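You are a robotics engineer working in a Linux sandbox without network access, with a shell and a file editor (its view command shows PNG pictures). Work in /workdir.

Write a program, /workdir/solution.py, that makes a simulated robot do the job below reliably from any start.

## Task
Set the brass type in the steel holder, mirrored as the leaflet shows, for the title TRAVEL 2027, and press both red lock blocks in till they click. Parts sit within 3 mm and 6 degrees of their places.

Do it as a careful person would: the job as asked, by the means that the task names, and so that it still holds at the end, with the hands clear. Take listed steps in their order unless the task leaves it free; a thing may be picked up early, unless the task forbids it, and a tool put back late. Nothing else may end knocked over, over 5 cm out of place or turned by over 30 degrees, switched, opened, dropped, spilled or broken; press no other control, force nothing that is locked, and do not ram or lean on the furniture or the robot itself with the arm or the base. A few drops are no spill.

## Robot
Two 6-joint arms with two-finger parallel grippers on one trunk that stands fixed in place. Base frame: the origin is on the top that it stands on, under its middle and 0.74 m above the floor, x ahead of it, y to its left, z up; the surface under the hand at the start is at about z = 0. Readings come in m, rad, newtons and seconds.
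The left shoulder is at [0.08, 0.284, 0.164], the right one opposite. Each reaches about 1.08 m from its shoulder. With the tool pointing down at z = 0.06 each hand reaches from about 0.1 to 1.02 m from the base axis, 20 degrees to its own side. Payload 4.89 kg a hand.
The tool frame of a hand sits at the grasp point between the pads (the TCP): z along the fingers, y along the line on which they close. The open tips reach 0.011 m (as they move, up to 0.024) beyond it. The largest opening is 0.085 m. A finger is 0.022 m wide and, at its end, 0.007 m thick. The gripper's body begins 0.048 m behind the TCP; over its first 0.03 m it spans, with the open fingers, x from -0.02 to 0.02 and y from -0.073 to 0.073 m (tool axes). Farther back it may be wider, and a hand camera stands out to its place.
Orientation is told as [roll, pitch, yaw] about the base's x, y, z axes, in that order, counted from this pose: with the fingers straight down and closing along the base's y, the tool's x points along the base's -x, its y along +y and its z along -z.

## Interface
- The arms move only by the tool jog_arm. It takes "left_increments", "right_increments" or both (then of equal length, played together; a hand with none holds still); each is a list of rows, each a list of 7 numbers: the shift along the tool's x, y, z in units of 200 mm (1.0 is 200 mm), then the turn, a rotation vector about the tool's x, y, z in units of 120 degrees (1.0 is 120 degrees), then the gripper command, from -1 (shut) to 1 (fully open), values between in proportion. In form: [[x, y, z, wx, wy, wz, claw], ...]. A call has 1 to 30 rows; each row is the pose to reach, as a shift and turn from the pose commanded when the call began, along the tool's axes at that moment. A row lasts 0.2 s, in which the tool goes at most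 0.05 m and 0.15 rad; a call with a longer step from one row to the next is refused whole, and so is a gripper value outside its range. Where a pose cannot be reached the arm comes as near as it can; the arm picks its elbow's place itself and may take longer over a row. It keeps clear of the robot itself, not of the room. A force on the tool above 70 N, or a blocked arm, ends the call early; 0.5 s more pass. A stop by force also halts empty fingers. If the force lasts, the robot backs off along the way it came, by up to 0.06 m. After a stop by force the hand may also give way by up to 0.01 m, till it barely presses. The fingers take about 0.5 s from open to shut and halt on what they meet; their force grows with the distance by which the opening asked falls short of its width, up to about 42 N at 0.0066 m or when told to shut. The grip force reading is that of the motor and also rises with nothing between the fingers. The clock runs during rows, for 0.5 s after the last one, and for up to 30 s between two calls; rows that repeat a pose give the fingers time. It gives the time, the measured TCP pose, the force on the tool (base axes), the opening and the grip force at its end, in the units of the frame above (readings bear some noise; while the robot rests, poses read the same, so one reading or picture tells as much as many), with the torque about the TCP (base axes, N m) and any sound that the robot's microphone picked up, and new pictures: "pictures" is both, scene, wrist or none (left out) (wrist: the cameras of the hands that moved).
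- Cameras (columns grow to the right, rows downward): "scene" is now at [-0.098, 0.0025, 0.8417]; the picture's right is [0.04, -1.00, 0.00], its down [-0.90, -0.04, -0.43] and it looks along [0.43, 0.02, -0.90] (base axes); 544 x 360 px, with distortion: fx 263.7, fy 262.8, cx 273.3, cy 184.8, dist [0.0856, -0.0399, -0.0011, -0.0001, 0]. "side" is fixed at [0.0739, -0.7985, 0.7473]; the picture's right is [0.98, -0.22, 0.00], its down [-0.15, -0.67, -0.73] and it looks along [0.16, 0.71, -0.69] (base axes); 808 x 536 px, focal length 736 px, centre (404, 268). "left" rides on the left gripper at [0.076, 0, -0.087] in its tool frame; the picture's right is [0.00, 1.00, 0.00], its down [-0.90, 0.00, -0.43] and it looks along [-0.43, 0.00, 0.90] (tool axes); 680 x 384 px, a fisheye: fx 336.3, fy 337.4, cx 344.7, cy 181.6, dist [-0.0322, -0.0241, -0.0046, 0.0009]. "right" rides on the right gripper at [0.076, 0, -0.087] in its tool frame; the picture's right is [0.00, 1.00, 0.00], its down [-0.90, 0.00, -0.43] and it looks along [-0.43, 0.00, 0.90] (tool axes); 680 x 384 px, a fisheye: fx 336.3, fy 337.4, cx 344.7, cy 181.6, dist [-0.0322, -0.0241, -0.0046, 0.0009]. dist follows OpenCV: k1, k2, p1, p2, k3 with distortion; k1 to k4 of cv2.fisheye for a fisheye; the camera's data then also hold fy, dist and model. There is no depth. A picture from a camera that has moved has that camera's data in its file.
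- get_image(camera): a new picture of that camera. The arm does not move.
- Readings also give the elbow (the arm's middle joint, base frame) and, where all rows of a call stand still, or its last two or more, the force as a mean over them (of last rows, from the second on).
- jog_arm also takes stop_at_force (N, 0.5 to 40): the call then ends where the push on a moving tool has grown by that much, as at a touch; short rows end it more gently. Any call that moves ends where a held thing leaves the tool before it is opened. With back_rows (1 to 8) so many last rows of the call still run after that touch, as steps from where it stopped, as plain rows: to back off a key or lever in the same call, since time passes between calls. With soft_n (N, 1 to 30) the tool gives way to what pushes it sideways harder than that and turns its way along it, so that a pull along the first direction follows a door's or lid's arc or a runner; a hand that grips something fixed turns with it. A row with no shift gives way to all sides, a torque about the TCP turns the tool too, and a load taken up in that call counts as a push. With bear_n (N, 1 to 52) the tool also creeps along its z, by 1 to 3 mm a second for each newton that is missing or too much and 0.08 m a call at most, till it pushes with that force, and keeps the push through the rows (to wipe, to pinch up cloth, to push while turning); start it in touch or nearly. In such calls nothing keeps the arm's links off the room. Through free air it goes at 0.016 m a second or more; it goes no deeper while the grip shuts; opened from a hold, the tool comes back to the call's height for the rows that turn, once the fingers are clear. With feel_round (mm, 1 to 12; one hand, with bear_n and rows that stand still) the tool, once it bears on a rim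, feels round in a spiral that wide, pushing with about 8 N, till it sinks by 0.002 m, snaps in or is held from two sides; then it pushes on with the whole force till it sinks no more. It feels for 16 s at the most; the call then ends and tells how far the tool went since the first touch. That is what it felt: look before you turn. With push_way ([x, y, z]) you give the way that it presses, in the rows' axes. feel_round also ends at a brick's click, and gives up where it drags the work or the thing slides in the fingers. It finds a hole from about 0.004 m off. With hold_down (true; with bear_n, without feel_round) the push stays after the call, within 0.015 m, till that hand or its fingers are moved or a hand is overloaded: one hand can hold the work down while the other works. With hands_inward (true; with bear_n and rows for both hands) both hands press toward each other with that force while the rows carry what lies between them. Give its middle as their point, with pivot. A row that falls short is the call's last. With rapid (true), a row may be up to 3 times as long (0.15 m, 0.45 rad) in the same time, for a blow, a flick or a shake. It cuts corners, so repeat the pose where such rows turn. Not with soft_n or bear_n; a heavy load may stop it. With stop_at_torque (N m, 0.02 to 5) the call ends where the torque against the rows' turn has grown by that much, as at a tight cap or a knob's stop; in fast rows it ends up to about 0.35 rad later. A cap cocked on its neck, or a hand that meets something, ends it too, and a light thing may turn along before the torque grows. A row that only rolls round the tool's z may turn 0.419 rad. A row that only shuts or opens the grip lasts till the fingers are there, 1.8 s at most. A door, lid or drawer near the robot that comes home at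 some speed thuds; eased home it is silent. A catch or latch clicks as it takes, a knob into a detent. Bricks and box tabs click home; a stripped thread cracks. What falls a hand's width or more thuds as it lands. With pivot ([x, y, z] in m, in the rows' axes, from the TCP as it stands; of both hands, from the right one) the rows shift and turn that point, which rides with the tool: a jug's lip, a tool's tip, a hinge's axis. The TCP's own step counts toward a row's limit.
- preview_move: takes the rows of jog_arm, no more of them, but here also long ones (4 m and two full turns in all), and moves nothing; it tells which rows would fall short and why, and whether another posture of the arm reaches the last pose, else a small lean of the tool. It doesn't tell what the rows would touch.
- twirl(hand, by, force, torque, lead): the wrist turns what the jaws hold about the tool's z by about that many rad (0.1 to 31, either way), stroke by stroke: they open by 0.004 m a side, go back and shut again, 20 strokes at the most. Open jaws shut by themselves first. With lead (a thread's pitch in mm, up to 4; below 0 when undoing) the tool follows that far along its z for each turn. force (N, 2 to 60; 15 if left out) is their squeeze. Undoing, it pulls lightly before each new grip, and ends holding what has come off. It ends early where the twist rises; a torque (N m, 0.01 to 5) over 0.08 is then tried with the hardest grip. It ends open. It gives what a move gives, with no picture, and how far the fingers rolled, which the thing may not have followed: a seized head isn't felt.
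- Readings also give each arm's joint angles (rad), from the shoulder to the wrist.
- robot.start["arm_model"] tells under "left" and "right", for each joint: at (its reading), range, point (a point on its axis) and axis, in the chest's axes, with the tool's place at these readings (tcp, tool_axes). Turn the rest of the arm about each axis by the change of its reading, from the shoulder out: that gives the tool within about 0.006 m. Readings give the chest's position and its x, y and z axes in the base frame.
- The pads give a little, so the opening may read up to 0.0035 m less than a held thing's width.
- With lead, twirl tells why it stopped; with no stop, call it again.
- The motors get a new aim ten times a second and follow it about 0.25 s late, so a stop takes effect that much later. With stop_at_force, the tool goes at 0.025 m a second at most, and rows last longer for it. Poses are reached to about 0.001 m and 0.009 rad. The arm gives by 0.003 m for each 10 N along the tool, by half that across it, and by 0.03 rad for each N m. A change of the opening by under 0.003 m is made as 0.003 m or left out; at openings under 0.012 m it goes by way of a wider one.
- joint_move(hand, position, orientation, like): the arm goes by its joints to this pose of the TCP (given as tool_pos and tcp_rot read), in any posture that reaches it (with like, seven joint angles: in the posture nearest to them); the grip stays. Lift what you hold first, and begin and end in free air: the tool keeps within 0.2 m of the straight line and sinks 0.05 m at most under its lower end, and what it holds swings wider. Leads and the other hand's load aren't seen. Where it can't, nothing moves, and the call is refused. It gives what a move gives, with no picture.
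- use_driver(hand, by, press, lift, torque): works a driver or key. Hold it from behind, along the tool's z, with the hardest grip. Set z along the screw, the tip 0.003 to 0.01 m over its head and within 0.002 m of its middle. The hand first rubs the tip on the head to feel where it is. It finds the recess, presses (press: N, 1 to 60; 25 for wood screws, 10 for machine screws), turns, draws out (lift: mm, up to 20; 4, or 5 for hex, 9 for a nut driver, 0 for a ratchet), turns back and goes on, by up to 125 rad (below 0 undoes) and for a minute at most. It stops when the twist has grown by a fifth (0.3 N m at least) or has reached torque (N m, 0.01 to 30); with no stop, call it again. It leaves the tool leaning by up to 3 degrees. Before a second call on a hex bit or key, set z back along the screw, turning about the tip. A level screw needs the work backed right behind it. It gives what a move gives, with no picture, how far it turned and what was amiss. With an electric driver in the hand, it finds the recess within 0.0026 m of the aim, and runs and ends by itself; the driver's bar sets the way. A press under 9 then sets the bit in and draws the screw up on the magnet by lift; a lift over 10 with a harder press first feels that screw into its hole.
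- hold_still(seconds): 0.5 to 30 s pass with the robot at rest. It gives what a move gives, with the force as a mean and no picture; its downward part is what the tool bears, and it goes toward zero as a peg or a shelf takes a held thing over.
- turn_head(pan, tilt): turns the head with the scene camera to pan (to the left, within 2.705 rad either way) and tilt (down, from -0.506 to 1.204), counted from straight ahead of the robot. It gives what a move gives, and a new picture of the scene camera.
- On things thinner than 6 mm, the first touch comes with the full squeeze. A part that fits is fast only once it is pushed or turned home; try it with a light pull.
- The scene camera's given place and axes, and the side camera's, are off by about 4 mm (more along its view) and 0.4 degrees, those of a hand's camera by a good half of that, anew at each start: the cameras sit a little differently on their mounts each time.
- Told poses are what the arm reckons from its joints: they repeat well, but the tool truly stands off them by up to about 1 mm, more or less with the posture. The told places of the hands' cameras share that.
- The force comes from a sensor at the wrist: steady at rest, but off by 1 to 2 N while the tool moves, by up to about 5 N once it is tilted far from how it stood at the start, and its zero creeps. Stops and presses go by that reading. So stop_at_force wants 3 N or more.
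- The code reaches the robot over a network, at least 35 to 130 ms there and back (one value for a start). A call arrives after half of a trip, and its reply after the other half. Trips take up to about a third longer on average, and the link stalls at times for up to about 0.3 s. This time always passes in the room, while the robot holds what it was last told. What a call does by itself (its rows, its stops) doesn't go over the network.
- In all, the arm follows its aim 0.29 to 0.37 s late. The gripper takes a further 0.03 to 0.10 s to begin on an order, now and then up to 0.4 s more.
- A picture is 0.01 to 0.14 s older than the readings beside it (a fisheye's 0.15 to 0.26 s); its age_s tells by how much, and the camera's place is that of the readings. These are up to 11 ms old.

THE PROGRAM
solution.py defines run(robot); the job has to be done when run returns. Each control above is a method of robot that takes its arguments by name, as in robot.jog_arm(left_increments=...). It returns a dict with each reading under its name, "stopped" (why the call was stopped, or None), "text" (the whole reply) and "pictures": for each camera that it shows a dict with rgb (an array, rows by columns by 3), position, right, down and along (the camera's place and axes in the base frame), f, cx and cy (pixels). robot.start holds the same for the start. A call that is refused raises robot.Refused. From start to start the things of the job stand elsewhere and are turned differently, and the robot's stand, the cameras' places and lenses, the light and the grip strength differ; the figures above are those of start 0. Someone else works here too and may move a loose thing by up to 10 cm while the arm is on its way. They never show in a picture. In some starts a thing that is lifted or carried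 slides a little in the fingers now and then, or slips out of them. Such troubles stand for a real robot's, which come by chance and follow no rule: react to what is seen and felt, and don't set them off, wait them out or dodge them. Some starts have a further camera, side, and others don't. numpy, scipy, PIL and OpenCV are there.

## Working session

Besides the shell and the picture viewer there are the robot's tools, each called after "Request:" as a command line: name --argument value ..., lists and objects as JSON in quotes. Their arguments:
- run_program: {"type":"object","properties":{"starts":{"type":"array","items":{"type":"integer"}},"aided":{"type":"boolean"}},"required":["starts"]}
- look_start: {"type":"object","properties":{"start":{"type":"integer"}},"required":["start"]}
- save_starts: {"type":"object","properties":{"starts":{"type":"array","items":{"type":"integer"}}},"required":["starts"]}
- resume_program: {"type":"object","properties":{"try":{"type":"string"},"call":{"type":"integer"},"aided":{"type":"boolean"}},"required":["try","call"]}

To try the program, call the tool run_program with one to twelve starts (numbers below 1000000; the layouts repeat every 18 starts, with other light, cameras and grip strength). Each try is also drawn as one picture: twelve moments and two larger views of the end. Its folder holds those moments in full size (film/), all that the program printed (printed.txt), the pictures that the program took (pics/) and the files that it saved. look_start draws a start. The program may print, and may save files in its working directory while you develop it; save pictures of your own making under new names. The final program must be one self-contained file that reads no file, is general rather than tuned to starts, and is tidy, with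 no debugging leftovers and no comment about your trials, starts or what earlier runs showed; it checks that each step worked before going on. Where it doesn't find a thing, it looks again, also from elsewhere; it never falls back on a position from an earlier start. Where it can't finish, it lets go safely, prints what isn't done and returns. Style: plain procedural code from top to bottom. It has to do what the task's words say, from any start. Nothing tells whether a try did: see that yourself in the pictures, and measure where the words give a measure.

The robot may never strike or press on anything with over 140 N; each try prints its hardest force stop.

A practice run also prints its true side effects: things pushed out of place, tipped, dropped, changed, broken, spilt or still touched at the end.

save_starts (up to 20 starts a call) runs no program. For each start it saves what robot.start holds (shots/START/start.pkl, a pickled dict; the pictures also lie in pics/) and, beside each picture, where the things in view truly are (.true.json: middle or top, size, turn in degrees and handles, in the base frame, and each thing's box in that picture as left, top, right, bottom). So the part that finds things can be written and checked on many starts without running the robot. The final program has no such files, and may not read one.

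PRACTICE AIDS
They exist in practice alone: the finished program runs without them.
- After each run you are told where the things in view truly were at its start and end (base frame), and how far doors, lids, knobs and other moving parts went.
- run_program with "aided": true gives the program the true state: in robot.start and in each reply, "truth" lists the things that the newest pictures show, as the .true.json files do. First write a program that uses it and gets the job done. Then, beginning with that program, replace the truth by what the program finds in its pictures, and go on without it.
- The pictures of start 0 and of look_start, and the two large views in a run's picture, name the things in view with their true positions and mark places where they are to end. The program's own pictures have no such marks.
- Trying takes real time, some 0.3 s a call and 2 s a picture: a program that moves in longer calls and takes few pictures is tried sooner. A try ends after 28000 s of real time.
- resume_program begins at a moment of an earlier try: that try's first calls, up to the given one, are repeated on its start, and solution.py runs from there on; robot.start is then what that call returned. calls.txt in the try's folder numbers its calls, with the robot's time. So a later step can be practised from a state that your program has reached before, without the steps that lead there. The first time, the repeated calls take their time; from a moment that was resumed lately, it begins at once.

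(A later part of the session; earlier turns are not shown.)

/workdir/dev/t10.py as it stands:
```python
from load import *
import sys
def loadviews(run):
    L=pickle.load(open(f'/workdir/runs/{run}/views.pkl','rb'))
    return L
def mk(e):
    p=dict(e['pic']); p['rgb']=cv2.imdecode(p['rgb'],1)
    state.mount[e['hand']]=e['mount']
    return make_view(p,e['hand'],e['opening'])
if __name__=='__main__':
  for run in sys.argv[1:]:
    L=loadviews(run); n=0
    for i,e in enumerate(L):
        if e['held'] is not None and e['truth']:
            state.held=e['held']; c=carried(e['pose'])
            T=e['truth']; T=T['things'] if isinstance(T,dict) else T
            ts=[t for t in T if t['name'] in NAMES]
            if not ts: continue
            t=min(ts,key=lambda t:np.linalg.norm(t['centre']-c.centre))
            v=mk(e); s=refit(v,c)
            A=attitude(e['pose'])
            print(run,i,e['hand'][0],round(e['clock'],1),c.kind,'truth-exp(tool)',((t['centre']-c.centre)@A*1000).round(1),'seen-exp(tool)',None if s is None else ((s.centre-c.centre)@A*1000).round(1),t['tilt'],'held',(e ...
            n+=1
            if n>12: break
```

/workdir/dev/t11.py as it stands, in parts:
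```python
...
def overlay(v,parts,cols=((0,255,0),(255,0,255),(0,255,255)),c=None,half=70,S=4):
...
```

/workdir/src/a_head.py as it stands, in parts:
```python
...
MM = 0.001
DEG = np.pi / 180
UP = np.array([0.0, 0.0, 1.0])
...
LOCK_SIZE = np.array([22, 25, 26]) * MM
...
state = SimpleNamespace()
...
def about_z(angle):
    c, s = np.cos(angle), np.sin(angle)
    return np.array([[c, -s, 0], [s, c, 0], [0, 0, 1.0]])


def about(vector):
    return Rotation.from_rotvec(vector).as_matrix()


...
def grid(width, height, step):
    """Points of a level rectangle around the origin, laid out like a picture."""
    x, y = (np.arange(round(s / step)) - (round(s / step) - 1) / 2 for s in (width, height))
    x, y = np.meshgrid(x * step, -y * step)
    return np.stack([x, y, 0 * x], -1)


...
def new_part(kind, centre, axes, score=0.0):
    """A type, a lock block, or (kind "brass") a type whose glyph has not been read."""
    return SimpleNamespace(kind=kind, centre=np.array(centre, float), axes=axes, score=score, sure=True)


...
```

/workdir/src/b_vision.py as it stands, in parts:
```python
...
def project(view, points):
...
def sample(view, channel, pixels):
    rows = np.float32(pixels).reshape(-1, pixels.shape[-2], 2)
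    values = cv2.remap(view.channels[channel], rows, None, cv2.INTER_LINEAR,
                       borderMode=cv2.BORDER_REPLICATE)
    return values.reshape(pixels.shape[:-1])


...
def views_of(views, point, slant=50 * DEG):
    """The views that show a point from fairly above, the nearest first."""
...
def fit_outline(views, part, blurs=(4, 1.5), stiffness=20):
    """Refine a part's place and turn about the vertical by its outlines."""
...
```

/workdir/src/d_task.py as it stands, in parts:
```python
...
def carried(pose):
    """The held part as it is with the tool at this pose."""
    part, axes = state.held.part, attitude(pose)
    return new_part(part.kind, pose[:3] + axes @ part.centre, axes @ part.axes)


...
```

Request:
run_program --starts '[0,1,5,6]' --aided true

```text
start 0: the program ran to its end; ended at 765 s after 384 calls; force stops 0; side effects: none; picture: runs/013_start0/film.png
truly, at the start (base frame, m): steel type holder middle [0.195, -0.033, 0.015], turned 91.0 degrees; letter t type middle [0.221, 0.164, 0.02], turned -90.0 degrees; letter r type middle [0.228, -0.327, 0.02], turned -90.0 degrees; letter a type middle [0.159, 0.216, 0.02], turned -90.0 degrees; letter v type middle [0.228, -0.223, 0.02], turned -90.0 degrees; letter e type middle [0.254, 0.317, 0.012], turned -179.0 degrees; letter l type middle [0.166, -0.275, 0.02], turned -90.0 degrees; diamond type middle [0.228, -0.275, 0.02], turned -90.0 degrees; figure two type middle [0.217, 0.31, 0.012], turned 75.0 degrees; figure nought type middle [0.221, 0.216, 0.02], turned -90.0 degrees; figure two type middle [0.228, -0.171, 0.02], turned -90.0 degrees; figure seven type middle [0.222, -0.368, 0.012], turned 160.0 degrees; diamond type middle [0.221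, 0.112, 0.02], turned -90.0 degrees; red lock block middle [0.159, 0.268, 0.021], turned -90.0 degrees; red lock block middle [0.166, -0.327, 0.021], turned -90.0 degrees; type leaflet middle [0.435, -0.018, 0.133], turned -102.0 degrees
truly, at the end (base frame, m): steel type holder middle [0.195, -0.033, 0.015], turned 91.0 degrees; letter t type middle [0.197, 0.024, 0.03], turned 91.0 degrees; letter r type middle [0.197, 0.006, 0.03], turned 91.0 degrees; letter a type middle [0.198, -0.012, 0.03], turned 91.0 degrees; letter v type middle [0.198, -0.03, 0.03], turned 91.0 degrees; letter e type middle [0.198, -0.048, 0.03], turned 91.0 degrees; letter l type middle [0.199, -0.066, 0.03], turned 91.0 degrees; diamond type middle [0.241, 0.025, 0.03], turned -89.0 degrees; figure two type middle [0.242, -0.029, 0.03], turned 91.0 degrees; figure nought type middle [0.242, -0.011, 0.03], turned -89.0 degrees; figure two type middle [0.241, 0.007, 0.03], turned 91.0 degrees; figure seven type middle [0.243, -0.047, 0.03], turned 91.0 degrees; diamond type middle [0.243, -0.065, 0.03], turned -89.0 degrees; red lock block middle [0.243, -0.087, 0.031], turned -90.0 degrees; red lock block middle [0.199, -0.087, 0.031], turned -88.0 degrees
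p[0. 0. 1.] s0.00) -> 7[241.3 -51.5  69.9] y91.4 up[0. 0. 1.] s0.97
         fit_holder 1 H[220.  -33.1] -268.76 n23 sh0.57 d [ 0.  -0.5  2.1] 
 629.1 l   touch([242.4 -54.6  53.8]) -> 0.0000
 631.6 l   touch([242.3 -48.6  54.6], 4, 0.0015) -> 0.0031
 633.0 l   touch([242.3 -48.6  54.6], 9, 0.0015) -> 0.0000
 636.0 l   refit(view, 7[242.3 -47.6  29.5] y91.2 up[0. 0. 1.] s0.00) -> 7[242.2 -47.8  29.5] y90.9 up[0. 0. 1.] s0.99
 636.0 l pick(diamond[220.4 111.7  19.5] y89.7 up[0. 0. 1.] s0.97, 4.7070, 0, 0.0030)
 639.1 l   refit(view, diamond[220.4 111.7  19.5] y89.7 up[0. 0. 1.] s0.97) -> diamond[220.6 111.8  19.5] y90.1 up[0. 0. 1.] s0.97
 642.3 l   touch([220.6 108.8  45. ]) -> 0.0000
 645.3 l insert(slot:diamond)
 648.1 l   refit(view, diamond[242.5 -69.2  71.8] y91.0 up[ 0. -0.  1.] s0.00) -> diamond[242.3 -69.6  71.8] y90.8 up[ 0. -0.  1.] s0.97
         fit_holder 1 H[219.8 -32.6] -268.96 n21 sh0.53 d [-0.1 -0.  -1.4] 
 651.8 l   touch([242.6 -71.9  53.8]) -> 0.0016
 654.7 l   touch([242.4 -65.9  56.2], 4, 0.0015) -> 0.0019
 657.3 l   refit(view, diamond[242.4 -65.1  29.5] y91.0 up[0. 0. 1.] s0.00) -> diamond[242.1 -65.9  29.5] y91.1 up[0. 0. 1.] s0.99
 657.3 l change_hands()
 684.6 r pick(lock[158.9 268.8  21. ] y89.5 up[0. 0. 1.] s0.81, 1.5617, 0, 0.0030)
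 688.7 r   refit(view, lock[158.9 268.8  21. ] y89.5 up[0. 0. 1.] s0.81) -> lock[158.2 269.   21. ] y89.5 up[0. 0. 1.] s0.79
 692.0 r   touch([158.2 266.   38.5]) -> 0.0000
 698.6 r insert(slot:lock)
Hitch with the lock: the lock has shifted in the fingers.
 702.5 r set_down([-0.4363, -0.0873, -0.7854, 0.3491, 2.7053, 3.0543, 2.3562, 3.4907], 0.0030)
 712.0 r   touch([  66.3 -143.3   35.6]) -> 0.0061
 714.8 r pick(lock[  69.8 -144.9   13. ] y-24.9 up[-0.  0.  1.] s0.00, -0.4350, 0, 0.0030)
 716.5 r   refit(view, lock[  69.8 -144.9   13. ] y-24.9 up[-0.  0.  1.] s0.00) -> lock[  69.5 -145.    13. ] y-25.3 up[-0.  0.  1.] s0.88
 719.8 r   touch([  66.8 -143.7   30.5]) -> 0.0000
 726.4 r insert(slot:lock)
         fit_holder 1 H[219.9 -30.4] -268.73 n43 sh0.90 d [-0.2  0.9  0.9] 
 735.2 r   touch([243.1 -87.8  57.7]) -> 0.0227
 738.9     jog {'bear_n': 8, 'feel_round': 3} [244.  -88.4  60.7] w 0.0168 stopped in row 1 (right hand): it sank and bears again, or is held from two sides; the commanded pose is now the measured one []
 741.5 r press_lock(slot:lock)
 746.1 r   touch([243.3 -86.8  64. ]) -> 0.0051
 748.1     jog {'bear_n': 15} [243.  -86.6  68. ] w 0.0 None ['heard: snap']
real 906.671374797821

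start 1: the program ran to its end; ended at 1081 s after 484 calls; force stops 0; side effects: none; picture: runs/013_start1/film.png
truly, at the start (base frame, m): steel type holder middle [0.2, -0.09, 0.015], turned -79.0 degrees; letter t type middle [0.115, 0.131, 0.009], turned -179.0 degrees; letter r type middle [0.221, -0.378, 0.02], turned -90.0 degrees; letter a type middle [0.172, 0.165, 0.02], turned -91.0 degrees; letter v type middle [0.259, -0.322, 0.012], turned 169.0 degrees; letter e type middle [0.235, 0.216, 0.02], turned -91.0 degrees; letter l type middle [0.159, -0.326, 0.02], turned -90.0 degrees; diamond type middle [0.221, -0.326, 0.02], turned -90.0 degrees; figure two type middle [0.171, 0.113, 0.02], turned -91.0 degrees; figure nought type middle [0.162, 0.269, 0.012], turned -82.0 degrees; figure two type middle [0.221, -0.222, 0.02], turned -90.0 degrees; figure seven type middle [0.159, -0.274, 0.02], turned -90.0 degrees; diamond type middle [0.232, 0.06, 0.02], turned -91.0 degrees; red lock block middle [0.173, 0.217, 0.021], turned -91.0 degrees; red lock block middle [0.228, -0.43, 0.013], turned -17.0 degrees; type leaflet middle [0.439, -0.068, 0.133], turned -89.0 degrees
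truly, at the end (base frame, m): steel type holder middle [0.2, -0.09, 0.015], turned -79.0 degrees; letter t type middle [0.07, 0.145, 0.009], turned -40.0 degrees; letter r type middle [0.221, -0.378, 0.02], turned -90.0 degrees; letter a type middle [0.172, 0.165, 0.02], turned -91.0 degrees; letter v type middle [0.259, -0.322, 0.012], turned 169.0 degrees; letter e type middle [0.235, 0.216, 0.02], turned -91.0 degrees; letter l type middle [0.159, -0.326, 0.02], turned -90.0 degrees; diamond type middle [0.221, -0.326, 0.02], turned -90.0 degrees; figure two type middle [0.171, 0.113, 0.02], turned -91.0 degrees; figure nought type middle [0.162, 0.269, 0.012], turned -82.0 degrees; figure two type middle [0.221, -0.222, 0.02], turned -90.0 degrees; figure seven type middle [0.159, -0.274, 0.02], turned -90.0 degrees; diamond type middle [0.232, 0.06, 0.02], turned -91.0 degrees; red lock block middle [0.173, 0.217, 0.021], turned -91.0 degrees; red lock block middle [0.228, -0.43, 0.013], turned -17.0 degrees
.7 217.6  21. ] y88.6 up[0. 0. 1.] s0.78, brass[ 158.1 -329.1   19.5] y89.6 up[0. 0. 1.] s0.65, brass[ 159.3 -274.8   19.5] y88.8 up[0. 0. 1.] s0.63, brass[ 221.7 -380.4   19.5] y90.4 up[0. 0. 1.] s0.54, brass[ 258.  -320.8   11.5] y162.2 up[0. 0. 1.] s0.53]
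 881.5 r change_hands()
 927.8 l survey()
 946.1 l   new_sightings(8 views) -> [diamond[232.6  60.8  19.5] y89.2 up[0. 0. 1.] s0.98, diamond[ 222.2 -325.3   19.5] y89.9 up[0. 0. 1.] s0.96, 2[171.4 113.8  19.5] y-91.4 up[0. 0. 1.] s0.95, L[ 160.2 -325.3   19.5] y-89.7 up[0. 0. 1.] s0.95, E[234.7 217.4  19.5] y-90.4 up[0. 0. 1.] s0.94, A[171.9 166.   19.5] y-91.0 up[0. 0. 1.] s0.94, 2[ 221.9 -221.5   19.5] y-90.0 up[0. 0. 1.] s0.94, 0[161.5 270.6  11.5] y96.6 up[0. 0. 1.] s0.93, R[ 222.3 -377.5   19.5] y-90.2 up[0. 0. 1.] s0.93, V[ 260.1 -321.6   11.5] y169.0 up[0. 0. 1.] s0.93, 7[ 159.9 -273.3   19.5] y-89.8 up[0. 0. 1.] s0.93, lock[172.3 218.5  21. ] y87.5 up[0. 0. 1.] s0.75, lock[ 228.  -430.4   13. ] y163.6 up[0. 0. 1.] s0.72]
 946.1 l change_hands()
 994.1 r survey()
1007.6 r   new_sightings(7 views) -> [diamond[232.9  60.4  19.5] y88.9 up[0. 0. 1.] s0.99, 2[ 221.7 -221.9   19.5] y-90.6 up[0. 0. 1.] s0.97, E[235.4 216.5  19.5] y-90.5 up[0. 0. 1.] s0.97, 2[171.8 113.5  19.5] y-91.6 up[0. 0. 1.] s0.97, 0[162.4 269.6  11.5] y97.6 up[0. 0. 1.] s0.97, A[172.7 165.4  19.5] y-91.3 up[0. 0. 1.] s0.96, lock[173.7 217.   21. ] y88.7 up[0. 0. 1.] s0.78, brass[ 71.1 145.2   9. ] y-19.8 up[-1.  0.  0.] s0.53]
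1007.6 r turn_up(brass[ 71.1 145.2   9. ] y-19.8 up[-1.  0.  0.] s0.53)
1052.5 r   new_sightings(6 views, [ 71.1 145.2  18. ]) -> [brass[ 70.6 145.4   9. ] y-24.1 up[-1.  0.  0.] s0.64]
1052.5 r   examine(brass[ 71.1 145.2   9. ] y-19.8 up[-1.  0.  0.] s0.53) -> brass[ 70.7 145.3   9. ] y-23.5 up[-1.  0.  0.] s0.56
1052.5 r pick(brass[ 70.7 145.3   9. ] y-23.5 up[-1.  0.  0.] s0.56, -0.4107, 0.8727)
1064.6 r   refit(view, brass[ 70.7 145.3   9. ] y-23.5 up[-1.  0.  0.] s0.56) -> None
Hitch with the T: the brass is not where it was seen.
Not done: the T is not set.
Not done: the R is not set.
Not done: the A is not set.
Not done: the V is not set.
Not done: the E is not set.
Not done: the L is not set.
Not done: the lock is not set.
Not done: the diamond is not set.
Not done: the 2 is not set.
Not done: the 0 is not set.
Not done: the 2 is not set.
Not done: the 7 is not set.
Not done: the diamond is not set.
Not done: the lock is not set.
Not done: 2 of the lock blocks did not click.
real 1254.213362455368

start 5: the program ran to its end; ended at 925 s after 518 calls; force stops 0; side effects: none; picture: runs/013_start5/film.png
truly, at the start (base frame, m): steel type holder middle [0.156, 0.034, 0.015], turned 95.0 degrees; letter t type middle [0.232, 0.36, 0.012], turned -145.0 degrees; letter r type middle [0.221, -0.278, 0.02], turned -90.0 degrees; letter a type middle [0.159, 0.266, 0.02], turned -90.0 degrees; letter v type middle [0.221, -0.174, 0.02], turned -90.0 degrees; letter e type middle [0.165, 0.36, 0.012], turned 57.0 degrees; letter l type middle [0.121, -0.299, 0.012], turned 7.0 degrees; diamond type middle [0.221, -0.226, 0.02], turned -90.0 degrees; figure two type middle [0.258, 0.276, 0.012], turned 172.0 degrees; figure nought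 type middle [0.257, 0.213, 0.012], turned -2.0 degrees; figure two type middle [0.166, -0.329, 0.012], turned -105.0 degrees; figure seven type middle [0.159, -0.174, 0.02], turned -90.0 degrees; diamond type middle [0.221, 0.162, 0.02], turned -90.0 degrees; red lock block middle [0.159, 0.318, 0.021], turned -90.0 degrees; red lock block middle [0.159, -0.278, 0.021], turned -90.0 degrees; type leaflet middle [0.433, 0.095, 0.133], turned -95.0 degrees
truly, at the end (base frame, m): steel type holder middle [0.156, 0.034, 0.015], turned 95.0 degrees; letter t type middle [0.154, 0.091, 0.03], turned 95.0 degrees; letter r type middle [0.156, 0.073, 0.03], turned 95.0 degrees; letter a type middle [0.157, 0.055, 0.03], turned 95.0 degrees; letter v type middle [0.159, 0.037, 0.03], turned 95.0 degrees; letter e type middle [0.16, 0.019, 0.03], turned 95.0 degrees; letter l type middle [0.162, 0.001, 0.03], turned 95.0 degrees; diamond type middle [0.205, 0.005, 0.03], turned -85.0 degrees; figure two type middle [0.202, 0.041, 0.03], turned 95.0 degrees; figure nought type middle [0.201, 0.059, 0.03], turned -85.0 degrees; figure two type middle [0.2, 0.077, 0.03], turned 95.0 degrees; figure seven type middle [0.204, 0.023, 0.03], turned 95.0 degrees; diamond type middle [0.198, 0.095, 0.03], turned -85.0 degrees; red lock block middle [0.071, -0.145, 0.013], turned -24.0 degrees; red lock block middle [0.164, -0.02, 0.031], turned -85.0 degrees
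145.3   13. ] y-24.9 up[-0.  0.  1.] s0.00) -> lock[  69.9 -145.3   13. ] y-25.2 up[-0.  0.  1.] s0.86
 768.2 r   touch([  67.2 -144.    30.5]) -> 0.0000
 775.1 r insert(slot:lock)
Hitch with the lock: the lock has shifted in the fingers.
 781.2 r set_down([-0.4363, -0.0873, -0.7854, 0.3491, 2.7053, 3.0543, 2.3562, 3.4907], -0.0050)
 790.3 r   touch([  67.1 -143.6   35.6]) -> 0.0060
 793.0 r pick(lock[  70.6 -144.5   13. ] y-24.9 up[0. 0. 1.] s0.00, -0.4350, 0, 0.0030)
 794.5 r   refit(view, lock[  70.6 -144.5   13. ] y-24.9 up[0. 0. 1.] s0.00) -> lock[  70.1 -144.9   13. ] y-25.6 up[0. 0. 1.] s0.86
 797.7 r   touch([  67.4 -143.6   30.5]) -> 0.0000
 804.1 r insert(slot:lock)
Hitch with the lock: the lock has shifted in the fingers.
 810.2 r set_down([-0.4363, -0.0873, -0.7854, 0.3491, 2.7053, 3.0543, 2.3562, 3.4907], 0.0000)
 819.5 r   touch([  67.2 -143.7   35.4]) -> 0.0057
 822.3 r pick(lock[  70.1 -145.3   13. ] y-25.1 up[0. 0. 1.] s0.00, -0.4380, 0, 0.0030)
 823.8 r   refit(view, lock[  70.1 -145.3   13. ] y-25.1 up[0. 0. 1.] s0.00) -> lock[  70.1 -145.4   13. ] y-24.7 up[0. 0. 1.] s0.85
 827.1 r   touch([  67.4 -144.1   30.5]) -> 0.0000
 833.5 r insert(slot:lock)
Hitch with the lock: the lock has shifted in the fingers.
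 839.5 r set_down([-0.4363, -0.0873, -0.7854, 0.3491, 2.7053, 3.0543, 2.3562, 3.4907], -0.0030)
 848.9 r   touch([  66.9 -143.6   35.4]) -> 0.0059
 851.6 r pick(lock[  69.9 -145.5   13. ] y-24.7 up[0. 0. 1.] s0.00, -0.4310, 0, 0.0030)
 853.1 r   refit(view, lock[  69.9 -145.5   13. ] y-24.7 up[0. 0. 1.] s0.00) -> lock[  69.3 -145.4   13. ] y-25.4 up[0. 0. 1.] s0.85
 856.3 r   touch([  66.6 -144.1   30.5]) -> 0.0000
 862.7 r insert(slot:lock)
Hitch with the lock: the lock has shifted in the fingers.
 868.8 r set_down([-0.4363, -0.0873, -0.7854, 0.3491, 2.7053, 3.0543, 2.3562, 3.4907], 0.0020)
 878.2 r   touch([  67.2 -143.7   35.7]) -> 0.0060
 880.9 r pick(lock[  70.1 -145.3   13. ] y-25.2 up[0. 0. 1.] s0.00, -0.4400, 0, 0.0030)
 882.3 r   refit(view, lock[  70.1 -145.3   13. ] y-25.2 up[0. 0. 1.] s0.00) -> lock[  70.2 -145.3   13. ] y-25.4 up[0. 0. 1.] s0.85
 885.6 r   touch([  67.4 -144.1   30.5]) -> 0.0000
 892.0 r insert(slot:lock)
Hitch with the lock: the lock has shifted in the fingers.
 898.3 r set_down([-0.4363, -0.0873, -0.7854, 0.3491, 2.7053, 3.0543, 2.3562, 3.4907], -0.0040)
 907.4 r   touch([  66.9 -143.6   35.3]) -> 0.0061
Not done: the lock is not set.
Not done: 1 of the lock blocks did not click.
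real 1090.214432001114

start 6: the program ran to its end; ended at 1844 s after 928 calls; force stops 0; side effects: none; picture: runs/013_start6/film.png
truly, at the start (base frame, m): steel type holder middle [0.192, 0.066, 0.015], turned -90.0 degrees; letter t type middle [0.221, 0.264, 0.02], turned -90.0 degrees; letter r type middle [0.229, -0.225, 0.02], turned -88.0 degrees; letter a type middle [0.159, 0.316, 0.02], turned -90.0 degrees; letter v type middle [0.225, -0.121, 0.02], turned -88.0 degrees; letter e type middle [0.221, 0.368, 0.02], turned -90.0 degrees; letter l type middle [0.131, -0.271, 0.012], turned -44.0 degrees; diamond type middle [0.227, -0.173, 0.02], turned -88.0 degrees; figure two type middle [0.171, 0.409, 0.012], turned -109.0 degrees; figure nought type middle [0.221, 0.316, 0.02], turned -90.0 degrees; figure two type middle [0.224, -0.069, 0.02], turned -88.0 degrees; figure seven type middle [0.214, -0.28, 0.009], turned 145.0 degrees; diamond type middle [0.102, 0.192, 0.009], turned -176.0 degrees; red lock block middle [0.236, 0.412, 0.013], turned 62.0 degrees; red lock block middle [0.167, -0.227, 0.021], turned -88.0 degrees; type leaflet middle [0.434, 0.087, 0.133], turned -73.0 degrees
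truly, at the end (base frame, m): steel type holder middle [0.192, 0.066, 0.015], turned -90.0 degrees; letter t type middle [0.189, 0.009, 0.03], turned -90.0 degrees; letter r type middle [0.189, 0.027, 0.03], turned -90.0 degrees; letter a type middle [0.189, 0.045, 0.03], turned -90.0 degrees; letter v type middle [0.189, 0.063, 0.03], turned -90.0 degrees; letter e type middle [0.189, 0.081, 0.03], turned -90.0 degrees; letter l type middle [0.189, 0.099, 0.03], turned -91.0 degrees; diamond type middle [0.145, 0.009, 0.03], turned -90.0 degrees; figure two type middle [0.145, 0.063, 0.03], turned -90.0 degrees; figure nought type middle [0.145, 0.045, 0.03], turned -90.0 degrees; figure two type middle [0.145, 0.027, 0.03], turned -90.0 degrees; figure seven type middle [0.145, 0.081, 0.03], turned -90.0 degrees; diamond type middle [0.146, 0.099, 0.03], turned -90.0 degrees; red lock block middle [0.216, 0.172, 0.014], turned 2.0 degrees; red lock block middle [0.19, 0.12, 0.031], turned -90.0 degrees
] y-24.8 up[-0. -0.  1.] s0.68
1157.9 r   touch([ 67.7 191.9  30.5]) -> 0.0000
1164.3 r insert(slot:lock)
Hitch with the lock: the lock has shifted in the fingers.
1168.7 r set_down([-0.4363, -0.0873, -0.7854, 0.3491, 2.7053, 3.0543, 2.3562, 3.4907], 0.0070)
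1178.1 r   touch([ 72.7 188.8  35.7]) -> 0.0058
1180.8 r pick(lock[ 69.5 190.1  13. ] y-25.0 up[0. 0. 1.] s0.00, 2.7056, 0, 0.0030)
1189.3 r   refit(view, lock[ 69.5 190.1  13. ] y-25.0 up[0. 0. 1.] s0.00) -> lock[ 69.9 190.5  13. ] y-24.2 up[0. 0. 1.] s0.62
1192.5 r   touch([ 67.1 191.8  30.5]) -> 0.0000
1199.0 r insert(slot:lock)
Hitch with the lock: the lock has shifted in the fingers.
1203.1 r set_down([-0.4363, -0.0873, -0.7854, 0.3491, 2.7053, 3.0543, 2.3562, 3.4907], 0.0070)
1212.5 r   touch([ 72.8 188.7  35.5]) -> 0.0057
1215.3 r pick(lock[ 69.8 190.   13. ] y-25.3 up[0. 0. 1.] s0.00, 2.6996, 0, 0.0030)
1223.8 r   refit(view, lock[ 69.8 190.   13. ] y-25.3 up[0. 0. 1.] s0.00) -> lock[ 69.9 190.4  13. ] y-25.7 up[0. 0. 1.] s0.64
1227.0 r   touch([ 67.2 191.7  30.5]) -> 0.0000
1233.4 r insert(slot:lock)
Hitch with the lock: the lock has shifted in the fingers.
1237.8 r set_down([-0.4363, -0.0873, -0.7854, 0.3491, 2.7053, 3.0543, 2.3562, 3.4907], -0.0020)
1242.0     jog {} [220.1 187.8  96.9] w 0.0 stopped in row 17 (right hand): the held thing left the tool; the commanded pose is now the measured one []
Hitch with the lock: a part slipped out of the fingers.
1243.1 r survey()
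1258.7 r   new_sightings(8 views) -> 0 views
1258.7 r change_hands()
1296.0 l survey()
1314.1 l   new_sightings(8 views) -> 0 views
1314.1 l change_hands()
1355.5 r survey()
1374.1 r   new_sightings(8 views) -> 0 views
1374.1 r change_hands()
1418.8 l survey()
1432.1 l   new_sightings(7 views) -> 0 views
1432.1 l change_hands()
1466.9 r survey()
1480.4 r   new_sightings(7 views) -> 0 views
1480.4 r change_hands()
1521.3 l survey()
1537.2 l   new_sightings(8 views) -> 0 views
1537.2 l change_hands()
1574.8 r survey()
1591.1 r   new_sightings(8 views) -> 0 views
1591.1 r change_hands()
1623.9 l survey()
1642.1 l   new_sightings(8 views) -> 0 views
1642.1 l change_hands()
1681.2 r survey()
1699.8 r   new_sightings(8 views) -> 0 views
1699.8 r change_hands()
1738.8 l survey()
1752.0 l   new_sightings(7 views) -> 0 views
1752.0 l change_hands()
1782.7 r survey()
1796.3 r   new_sightings(7 views) -> 0 views
1796.3 r change_hands()
Not done: the lock is not set.
Not done: 1 of the lock blocks did not click.
real 2027.0787227153778
```

```bash
cd /workdir && head -c 5500 runs/013_start1/printed.txt; echo; grep -c . runs/013_start6/printed.txt; grep -n "Hitch\|turn_up\|examine\|bear_n\|heard" runs/013_start6/printed.txt | cut -c1-220 | head -50
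```

```text
   0.0 l change_hands()
  15.8 r survey()
  29.1 r locate_holder(7 views)
         fit_holder 4 H[175.5 -94. ] -78.78 n425 sh0.92 d [-1.7  0.9  0.7] [ 1.2  0.4 -0.6 -1.1  1.1  0. ]
  46.5 r   new_sightings(7 views) -> [diamond[232.9  60.7  19.5] y89.3 up[0. 0. 1.] s0.99, 2[ 221.4 -221.7   19.5] y-90.1 up[0. 0. 1.] s0.97, 2[171.7 113.4  19.5] y-91.4 up[0. 0. 1.] s0.97, E[235.2 216.5  19.5] y-90.7 up[0. 0. 1.] s0.97, 0[162.5 269.5  11.5] y97.8 up[0. 0. 1.] s0.97, A[172.5 165.4  19.5] y-91.0 up[0. 0. 1.] s0.96, lock[173.5 217.1  21. ] y88.3 up[0. 0. 1.] s0.77, brass[115.  131.5   9. ] y-176.6 up[-1.  0.  0.] s0.51]
  46.5 r turn_up(brass[115.  131.5   9. ] y-176.6 up[-1.  0.  0.] s0.51)
  91.6 r   new_sightings(6 views, [115.  131.5  18. ]) -> [brass[115.6 131.3   9. ] y-176.4 up[-1.  0.  0.] s0.59]
  91.6 r   examine(brass[115.  131.5   9. ] y-176.6 up[-1.  0.  0.] s0.51) -> brass[114.8 131.3   9. ] y-177.1 up[-1.  0.  0.] s0.52
  91.6 r move_aside(brass[114.8 131.3   9. ] y-177.1 up[-1.  0.  0.] s0.52)
  91.6 r pick(brass[114.8 131.3   9. ] y-177.1 up[-1.  0.  0.] s0.52, -1.5206, 0.0000)
 106.2 r   refit(view, brass[114.8 131.3   9. ] y-177.1 up[-1.  0.  0.] s0.52) -> brass[115.8 130.8   8.9] y-178.2 up[-1.  0.  0.] s0.61
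 109.3 r   touch([115.8 130.8  34.4]) -> 0.0000
 112.2 r set_down([1.1345, 1.4835, 0.7854, 1.9199, 4.2761, 4.6251, 3.9270, 5.0615], 0.0000)
 122.7 r   touch([ 70.  145.   29.3]) -> 0.0056
 125.4 r turn_up(brass[ 70.1 145.1   9. ] y-25.1 up[-1. -0. -0.] s0.00)
 155.2 r   new_sightings(6 views, [ 70.1 145.1  18. ]) -> [brass[ 70.6 145.1   9. ] y-24.2 up[-1.  0.  0.] s0.67]
 155.2 r   examine(brass[ 70.1 145.1   9. ] y-25.1 up[-1. -0. -0.] s0.00) -> brass[ 70.8 145.    9. ] y-23.5 up[-1.  0.  0.] s0.56
 155.2 r pick(brass[ 70.8 145.    9. ] y-23.5 up[-1.  0.  0.] s0.56, -0.4103, 0.8727)
 170.2 r   refit(view, brass[ 70.8 145.    9. ] y-23.5 up[-1.  0.  0.] s0.56) -> None
Hitch with the T: the brass is not where it was seen.
 171.6 r survey()
 188.5 r   new_sightings(7 views) -> [diamond[232.9  60.6  19.5] y89.1 up[0. 0. 1.] s0.99, 2[ 221.4 -221.5   19.5] y-90.2 up[0. 0. 1.] s0.98, 0[162.4 269.5  11.5] y98.0 up[0. 0. 1.] s0.98, 2[171.7 113.6  19.5] y-91.5 up[0. 0. 1.] s0.97, E[235.3 216.8  19.5] y-90.6 up[0. 0. 1.] s0.97, A[172.5 165.7  19.5] y-91.1 up[0. 0. 1.] s0.97, lock[173.4 217.3  21. ] y88.7 up[0. 0. 1.] s0.79, brass[ 71.3 145.2   9. ] y-20.3 up[-1.  0.  0.] s0.54]
 188.5 r turn_up(brass[ 71.3 145.2   9. ] y-20.3 up[-1.  0.  0.] s0.54)
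 233.8 r   new_sightings(6 views, [ 71.3 145.2  18. ]) -> [brass[ 70.7 145.    9. ] y-24.2 up[-1.  0.  0.] s0.65]
 233.8 r   examine(brass[ 71.3 145.2   9. ] y-20.3 up[-1.  0.  0.] s0.54) -> brass[ 70.8 144.9   9. ] y-23.7 up[-1.  0.  0.] s0.57
 233.8 r pick(brass[ 70.8 144.9   9. ] y-23.7 up[-1.  0.  0.] s0.57, -0.4132, 0.8727)
 246.0 r   refit(view, brass[ 70.8 144.9   9. ] y-23.7 up[-1.  0.  0.] s0.57) -> None
Hitch with the T: the brass is not where it was seen.
 247.4 r survey()
 264.3 r   new_sightings(8 views) -> [diamond[232.6  61.   19.5] y89.1 up[0. 0. 1.] s0.99, E[235.1 217.1  19.5] y-90.7 up[0. 0. 1.] s0.98, A[172.5 166.   19.5] y-90.6 up[0. 0. 1.] s0.97, 0[162.3 269.5  11.5] y97.8 up[0. 0. 1.] s0.97, 2[ 221.6 -222.2   19.5] y-89.5 up[0. 0. 1.] s0.96, 2[171.7 113.7  19.5] y-90.8 up[0. 0. 1.] s0.96, lock[173.2 218.1  21. ] y89.2 up[0. 0. 1.] s0.83, brass[ 68.9 141.2   5.2] y-25.2 up[-1.  0.  0.] s0.67?, brass[ 159.3 -273.2   22.6] y82.9 up[0. 0. 1.] s0.60?, brass[ 159.4 -320.3    9. ] y84.4 up[-1.  0.  0.] s0.59]
 264.3 r turn_up(brass[ 68.9 141.2   5.2] y-25.2 up[-1.  0.  0.] s0.67?)
 307.8 r   new_sightings(6 views, [ 68.9 141.2  14.2]) -> [brass[ 70.4 145.1   9. ] y-23.8 up[-1.  0.  0.] s0.68]
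 307.8 r   examine(brass[ 68.9 141.2   5.2] y-25.2 up[-1.  0.  0.] s0.67?) -> brass[ 70.7 144.9   9. ] y-24.6 up[-1.  0.  0.] s0.56
 307.8 r pick(brass[ 70.7 144.9   9. ] y-24.6 up[-1.  0.  0.] s0.56, -0.4299, 0.8727)
 322.3 r   refit(view, brass[ 70.7 144.9   9. ] y-24.6 up[-1.  0.  0.] s0.56) -> None
Hitch with the T: the brass is not where it was seen.
 323.6 r change_hands()
 352.4 l survey()
 368.5 l locate_holder(8 views)
         fit_holder 4 H[175.4 -93.9] -78.75 n408 sh0.90 d [-0.6  3.8  4. ] [ 2.1  1.4 -1.4 -2.   1.4 -0. ]
 384.9 l   new_sightings(8 views) -> [diamond[232.4  60.7  19.5] y89.3 up[0. 0. 1.] s0.98, diamond[ 221.3 -325.8   19.5] y90.0 up[0. 0. 1.] s0.98, L[ 159.6 -325.7   19.5] y-89.7 up[0. 0. 1.] s0.96, V[ 259.3 -321.8   11.5] y169.4 up[0. 0. 1.] s0.96, 7[ 159.4 -274.2   19.5] y-89.6 up[0. 0. 1.] s0.96, 2[ 221.4 -221.7   19.5] y-90.2 up[0. 0. 1.] s0.95, R[ 221.5 -377.6   19.5] y-90.3 up[0. 0. 1.] s0.95, 2[171.1 113.7  19.5] y-91.5 up[0. 0. 1.] s0.94, E[235.6 219.5  16. ] y-91.0 up[0. 0. 1.] s0.94?, A[171.7 165.7  19.5] y-90.8 up[0. 0. 1.] s0.93, lock[172.  218.1  21. ] y89.4 up[0. 0. 1.] s0.76, lock[ 227.7 -429.9   13. ] y163.3 up[0. 0. 1.] s0.73, brass[161.1 270.6  11.5] y98.5 up[0. 0. 1.] s0.61]
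 384.9 l change_hands()
 428.7 r survey()
 447.2 r   new_sightings(8 views) -> [diamond[233.3  60.7  19.5] y88.9 up[0. 0. 1.] s0.98, 2[172.5 113.6  19.5] y-91.2 up[0. 0. 1.] s0.95, A[173.1 165.7  19.5] y-90.6 up[0. 0. 1.] s0.95, E[235.7 217.   19.5] y-90.7 up[0. 0. 1.] s0.95, 0[163.1 270.   11.5] y97.4 up[0. 0. 1.] s0.94, diamond[ 221.3 -327.1   19.5] y90.1 up[0. 0. 1.] s0.94, 2[ 221.6 -222.1   19.5] y-90.0 up[0. 0. 1.] s0.93, lock[173.2 217.7  21. ] y89.2 up[0. 0. 1.] s0.76, brass[ 159.3 -327.4   19.5] y88.3 up[0. 0. 1.] s0.6
281
16: 108.2 r   examine(R[ 228.7 -225.    19.5] y-88.2 up[0. 0. 1.] s0.97?) -> R[ 228.5 -224.7   19.5] y-88.2 up[0. 0. 1.] s0.97
60: 228.1 r turn_up(brass[104.  192.1  11.5] y4.7 up[ 0.  0. -1.] s0.55)
62: 258.6 r   examine(brass[104.  192.1  11.5] y4.7 up[ 0.  0. -1.] s0.55) -> brass[102.3 192.9   9. ] y-176.2 up[-1.  0.  0.] s0.54
69: 291.9 r turn_up(brass[ 69.9 145.    9. ] y-25.2 up[-1. -0.  0.] s0.00)
71: 322.3 r   examine(brass[ 69.9 145.    9. ] y-25.2 up[-1. -0.  0.] s0.00) -> brass[ 70.2 145.6   9. ] y-25.1 up[-1.  0.  0.] s0.55
77: 357.4 r turn_up(brass[ 70.1 145.   11.5] y155.2 up[-0.  0.  1.] s0.00)
79: 394.2 r   examine(brass[ 70.1 145.   11.5] y155.2 up[-0.  0.  1.] s0.00) -> diamond[ 71.7 144.7  11.5] y155.1 up[0. 0. 1.] s0.98
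109: 547.8     jog {'bear_n': 15} [190.3 121.   69.4] w 0.0 None []
110: 549.7     jog {'bear_n': 30} [190.1 121.6  68.4] w 0.0 None ['heard: snap']
115:Hitch with the diamond: a part slipped out of the fingers.
145: 660.5 r   examine(2[170.6 409.6  11.5] y-108.2 up[0. 0. 1.] s0.88?) -> 2[171.  408.9  11.5] y-108.3 up[0. 0. 1.] s0.95
152:Hitch with the 2: the spot to put a part down is taken.
165: 758.6 l turn_up(brass[ 214.9 -280.9    9. ] y-87.5 up[-1.  0.  0.] s0.60)
167: 781.6 l   examine(brass[ 214.9 -280.9    9. ] y-87.5 up[-1.  0.  0.] s0.60) -> brass[ 215.  -280.8    9. ] y-86.1 up[-1.  0.  0.] s0.55
174: 810.5 l turn_up(brass[  70.6 -145.3    9. ] y24.7 up[-1. -0.  0.] s0.00)
176: 844.8 l   examine(brass[  70.6 -145.3    9. ] y24.7 up[-1. -0.  0.] s0.00) -> brass[  71.3 -145.5    9. ] y24.6 up[-1.  0.  0.] s0.60
182: 872.3 l turn_up(brass[  70.4 -144.9   11.5] y-155.1 up[-0. -0.  1.] s0.00)
184: 907.0 l   examine(brass[  70.4 -144.9   11.5] y-155.1 up[-0. -0.  1.] s0.00) -> 7[  71.9 -143.6   11.5] y-155.7 up[0. 0. 1.] s0.97
197: 993.0 l   examine(diamond[ 78.3 146.   11.5] y154.5 up[0. 0. 1.] s0.92?) -> diamond[ 78.  146.1  11.5] y154.8 up[0. 0. 1.] s0.98
209:1072.3 r   examine(lock[235.8 414.5  13. ] y-117.8 up[0. 0. 1.] s0.75?) -> lock[235.8 412.4  13. ] y62.3 up[0. 0. 1.] s0.66
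214:Hitch with the lock: the lock has shifted in the fingers.
221:Hitch with the lock: the lock has shifted in the fingers.
228:Hitch with the lock: the lock has shifted in the fingers.
235:Hitch with the lock: the lock has shifted in the fingers.
242:Hitch with the lock: the lock has shifted in the fingers.
245:Hitch with the lock: a part slipped out of the fingers.
```

```bash
cd /workdir/dev && cat > t15.py <<'EOF'
from t11 import *
def truth_of(e):
    T=e['truth']; T=T['things'] if isinstance(T,dict) else T
    return T or []
if __name__=='__main__':
    ims=[]
    for run in ['013_start0','013_start5','013_start6']:
        n=0
        for i,e in enumerate(loadviews(run)):
            if e['held'] is not None and e['held'].part.kind=='lock' and n<3:
                state.held=e['held']; c=carried(e['pose']); v=mk(e); n+=1
                knob=c.centre+UP*LOCK_SIZE[2]/2+grid(8*MM,8*MM,2*MM)
                red=sample(v,'red',project(v,knob)); print(run,i,red.round(2).ravel(), v.picture['rgb'][tuple(np.int32(project(v,knob[1,1]))[::-1])])
                ims.append(overlay(v,[c],half=60,S=4))
    while len(ims)%3: ims.append(ims[0]*0)
    cv2.imwrite('/tmp/a.png',np.vstack([np.hstack(ims[k:k+3]) for k in range(0,len(ims),3)])[...,::-1])
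EOF
python3 t15.py
```

```text
013_start0 42 [1.65 1.75 1.79 1.7  1.53 1.51 1.47 1.55 1.37 1.38 1.48 1.44 1.29 1.35
 1.49 1.43] [45 11  6]
013_start0 76 [1.26 1.34 1.43 1.46 1.08 1.18 1.3  1.36 0.96 1.09 1.18 1.32 0.9  1.04
 1.11 1.28] [100  39  28]
013_start0 78 [1.26 1.37 1.42 1.51 1.23 1.29 1.32 1.37 1.03 1.14 1.27 1.3  1.05 1.16
 1.26 1.38] [97 37 26]
013_start5 43 [1.61 1.64 1.63 1.56 1.41 1.4  1.38 1.43 1.37 1.33 1.39 1.45 1.35 1.31
 1.39 1.37] [54 15 11]
013_start5 89 [0.94 1.02 1.   1.08 0.66 0.91 0.99 0.99 0.6  0.77 0.95 0.96 0.6  0.6
 0.8  0.98] [138  70  55]
013_start5 91 [0.95 0.99 1.05 1.12 0.66 0.97 1.01 1.08 0.6  0.79 0.99 1.01 0.6  0.6
 0.85 1.01] [129  63  53]
013_start6 69 [1.26 1.42 1.44 1.29 1.42 1.42 1.41 1.35 1.48 1.41 1.56 1.35 1.41 1.37
 1.4  1.38] [35  8  2]
013_start6 132 [0.99 0.96 0.96 1.34 0.87 0.96 0.89 1.13 0.91 0.95 0.94 0.98 1.   1.14
 1.12 1.05] [47 22 15]
013_start6 134 [0.91 0.92 1.01 1.3  0.95 0.95 0.88 1.14 0.94 0.96 0.96 0.93 1.02 1.14
 1.12 1.07] [56 28 18]
```

View /tmp/a.png

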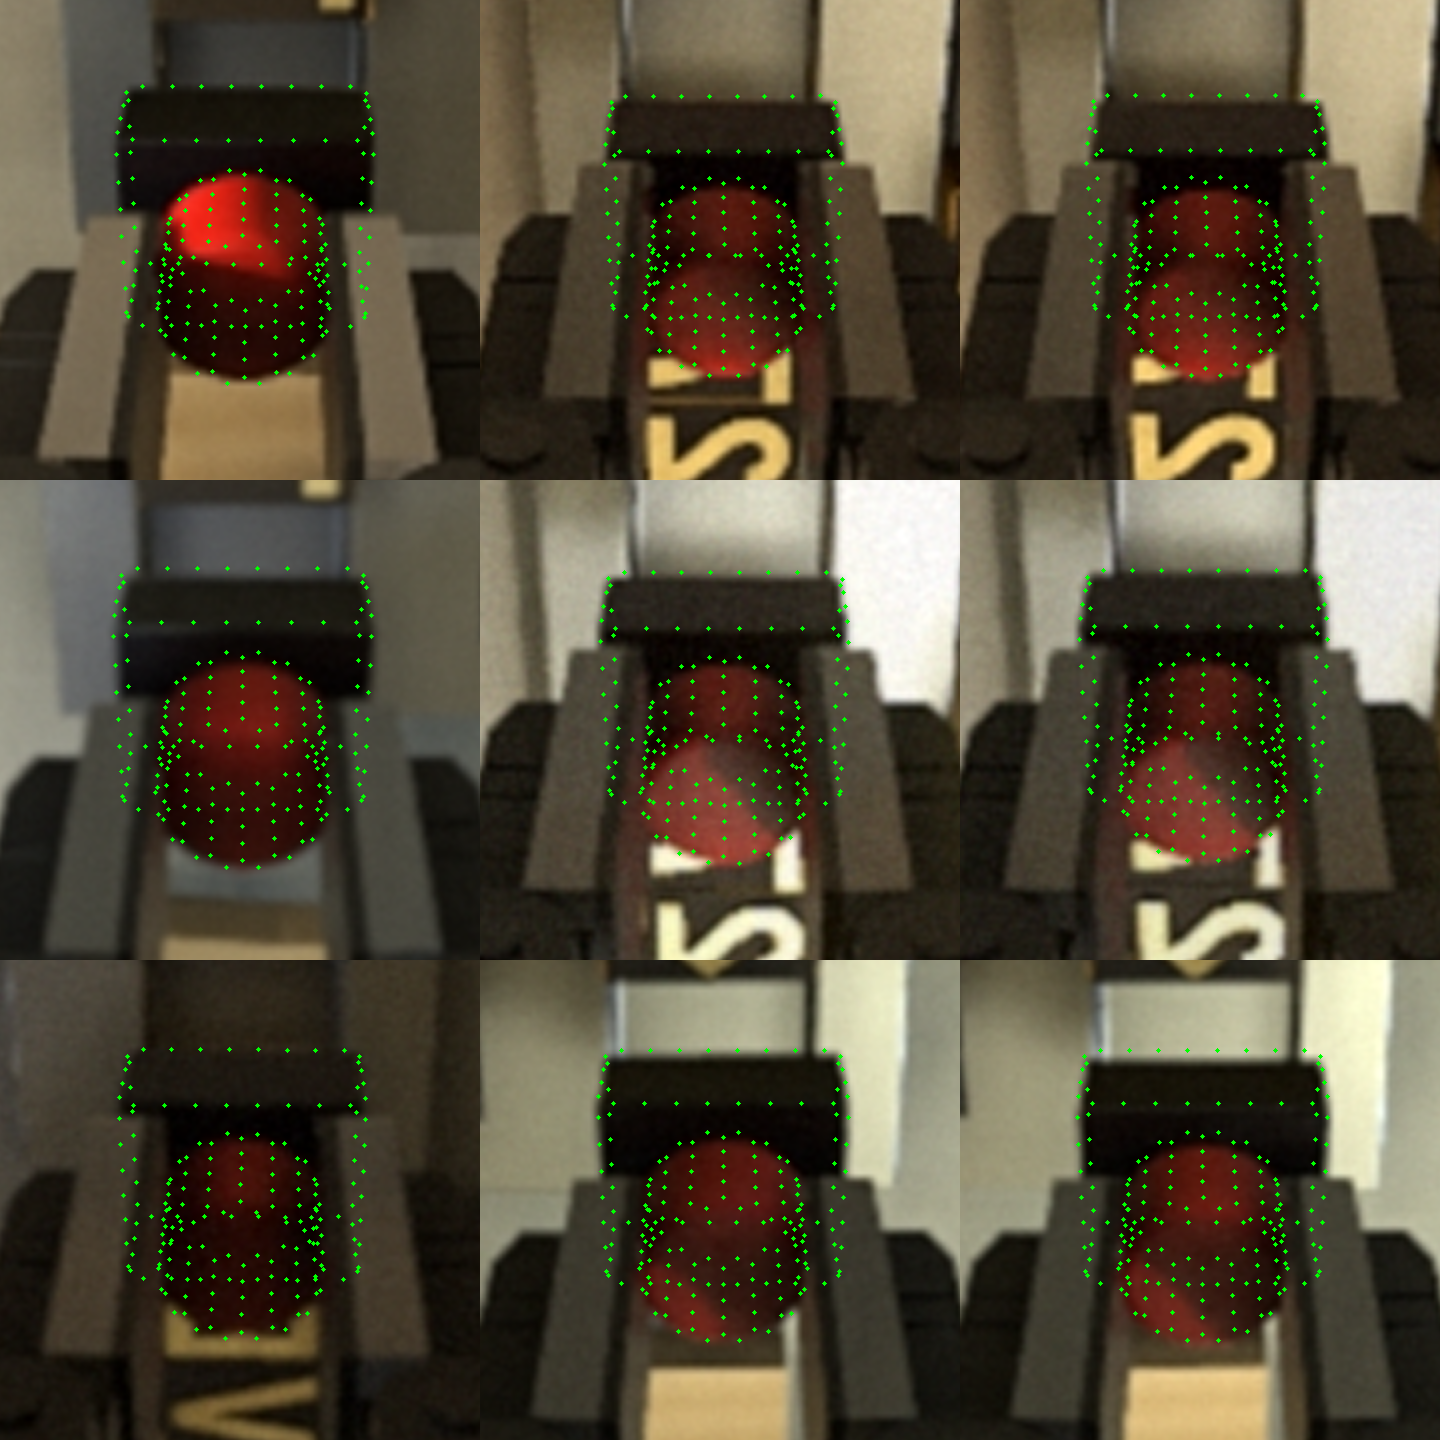

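```bash
cd /workdir/dev && cat > t16.py <<'EOF'
from t15 import *
L=loadviews('013_start6')
ims=[]; P=np.array([.216,.172,.014])
for i,e in enumerate(L):
    if 1243<e['clock']<1400 and len(ims)<6:
        v=mk(e)
        if views_of([v],P,45*DEG):
            c=project(v,P); x,y=np.int32(np.clip(c,60,[620,324])); ims.append(cv2.resize(v.picture['rgb'][y-60:y+60,x-60:x+60],None,fx=4,fy=4,interpolation=cv2.INTER_CUBIC))
            print(i,e['clock'],[t for t in truth_of(e) if 'lock' in t['name']][:1])
L=loadviews('013_start1')
n=0
for i,e in enumerate(L):
    if abs(e['pose'][4:]).max()>.5 and n<3:
        n+=1; v=mk(e); p=new_part('brass',[.0707,.145,.009],about_z(-23.5*DEG)@about([0,90*DEG,0]))
        f=fit_outline([v],p,(6,3,1.5),500); print(i,f.score,f.centre)
        ims.append(overlay(v,[p,f],half=60))
while len(ims)%3: ims.append(ims[0]*0)
cv2.imwrite('/tmp/a.png',np.vstack([np.hstack(ims[k:k+3]) for k in range(0,len(ims),3)])[...,::-1])
EOF
python3 t16.py
```

```text
144 1251.6 [{'name': 'red lock block', 'centre': [0.216, 0.172, 0.014], 'size': [0.022, 0.025, 0.026], 'yaw': 2.0, 'tilt': 134, 'foot_top_z': [-0.004, 0.033]}]
145 1253.3 [{'name': 'red lock block', 'centre': [0.216, 0.172, 0.014], 'size': [0.022, 0.025, 0.026], 'yaw': 2.0, 'tilt': 134, 'foot_top_z': [-0.004, 0.033]}]
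146 1255.1 [{'name': 'red lock block', 'centre': [0.216, 0.172, 0.014], 'size': [0.022, 0.025, 0.026], 'yaw': 2.0, 'tilt': 134, 'foot_top_z': [-0.004, 0.033]}]
149 1301.8 [{'name': 'red lock block', 'centre': [0.216, 0.172, 0.014], 'size': [0.022, 0.025, 0.026], 'yaw': 2.0, 'tilt': 134, 'foot_top_z': [-0.004, 0.033]}]
150 1303.7 [{'name': 'red lock block', 'centre': [0.216, 0.172, 0.014], 'size': [0.022, 0.025, 0.026], 'yaw': 2.0, 'tilt': 134, 'foot_top_z': [-0.004, 0.033]}]
151 1305.4 [{'name': 'red lock block', 'centre': [0.216, 0.172, 0.014], 'size': [0.022, 0.025, 0.026], 'yaw': 2.0, 'tilt': 134, 'foot_top_z': [-0.004, 0.033]}]
24 0.36114867025246866 [0.07130111 0.14445767 0.00905571]
38 0.3614642416929573 [0.0715073  0.14430122 0.00905523]
53 0.3386670706631121 [0.07110008 0.14441558 0.00910355]
```

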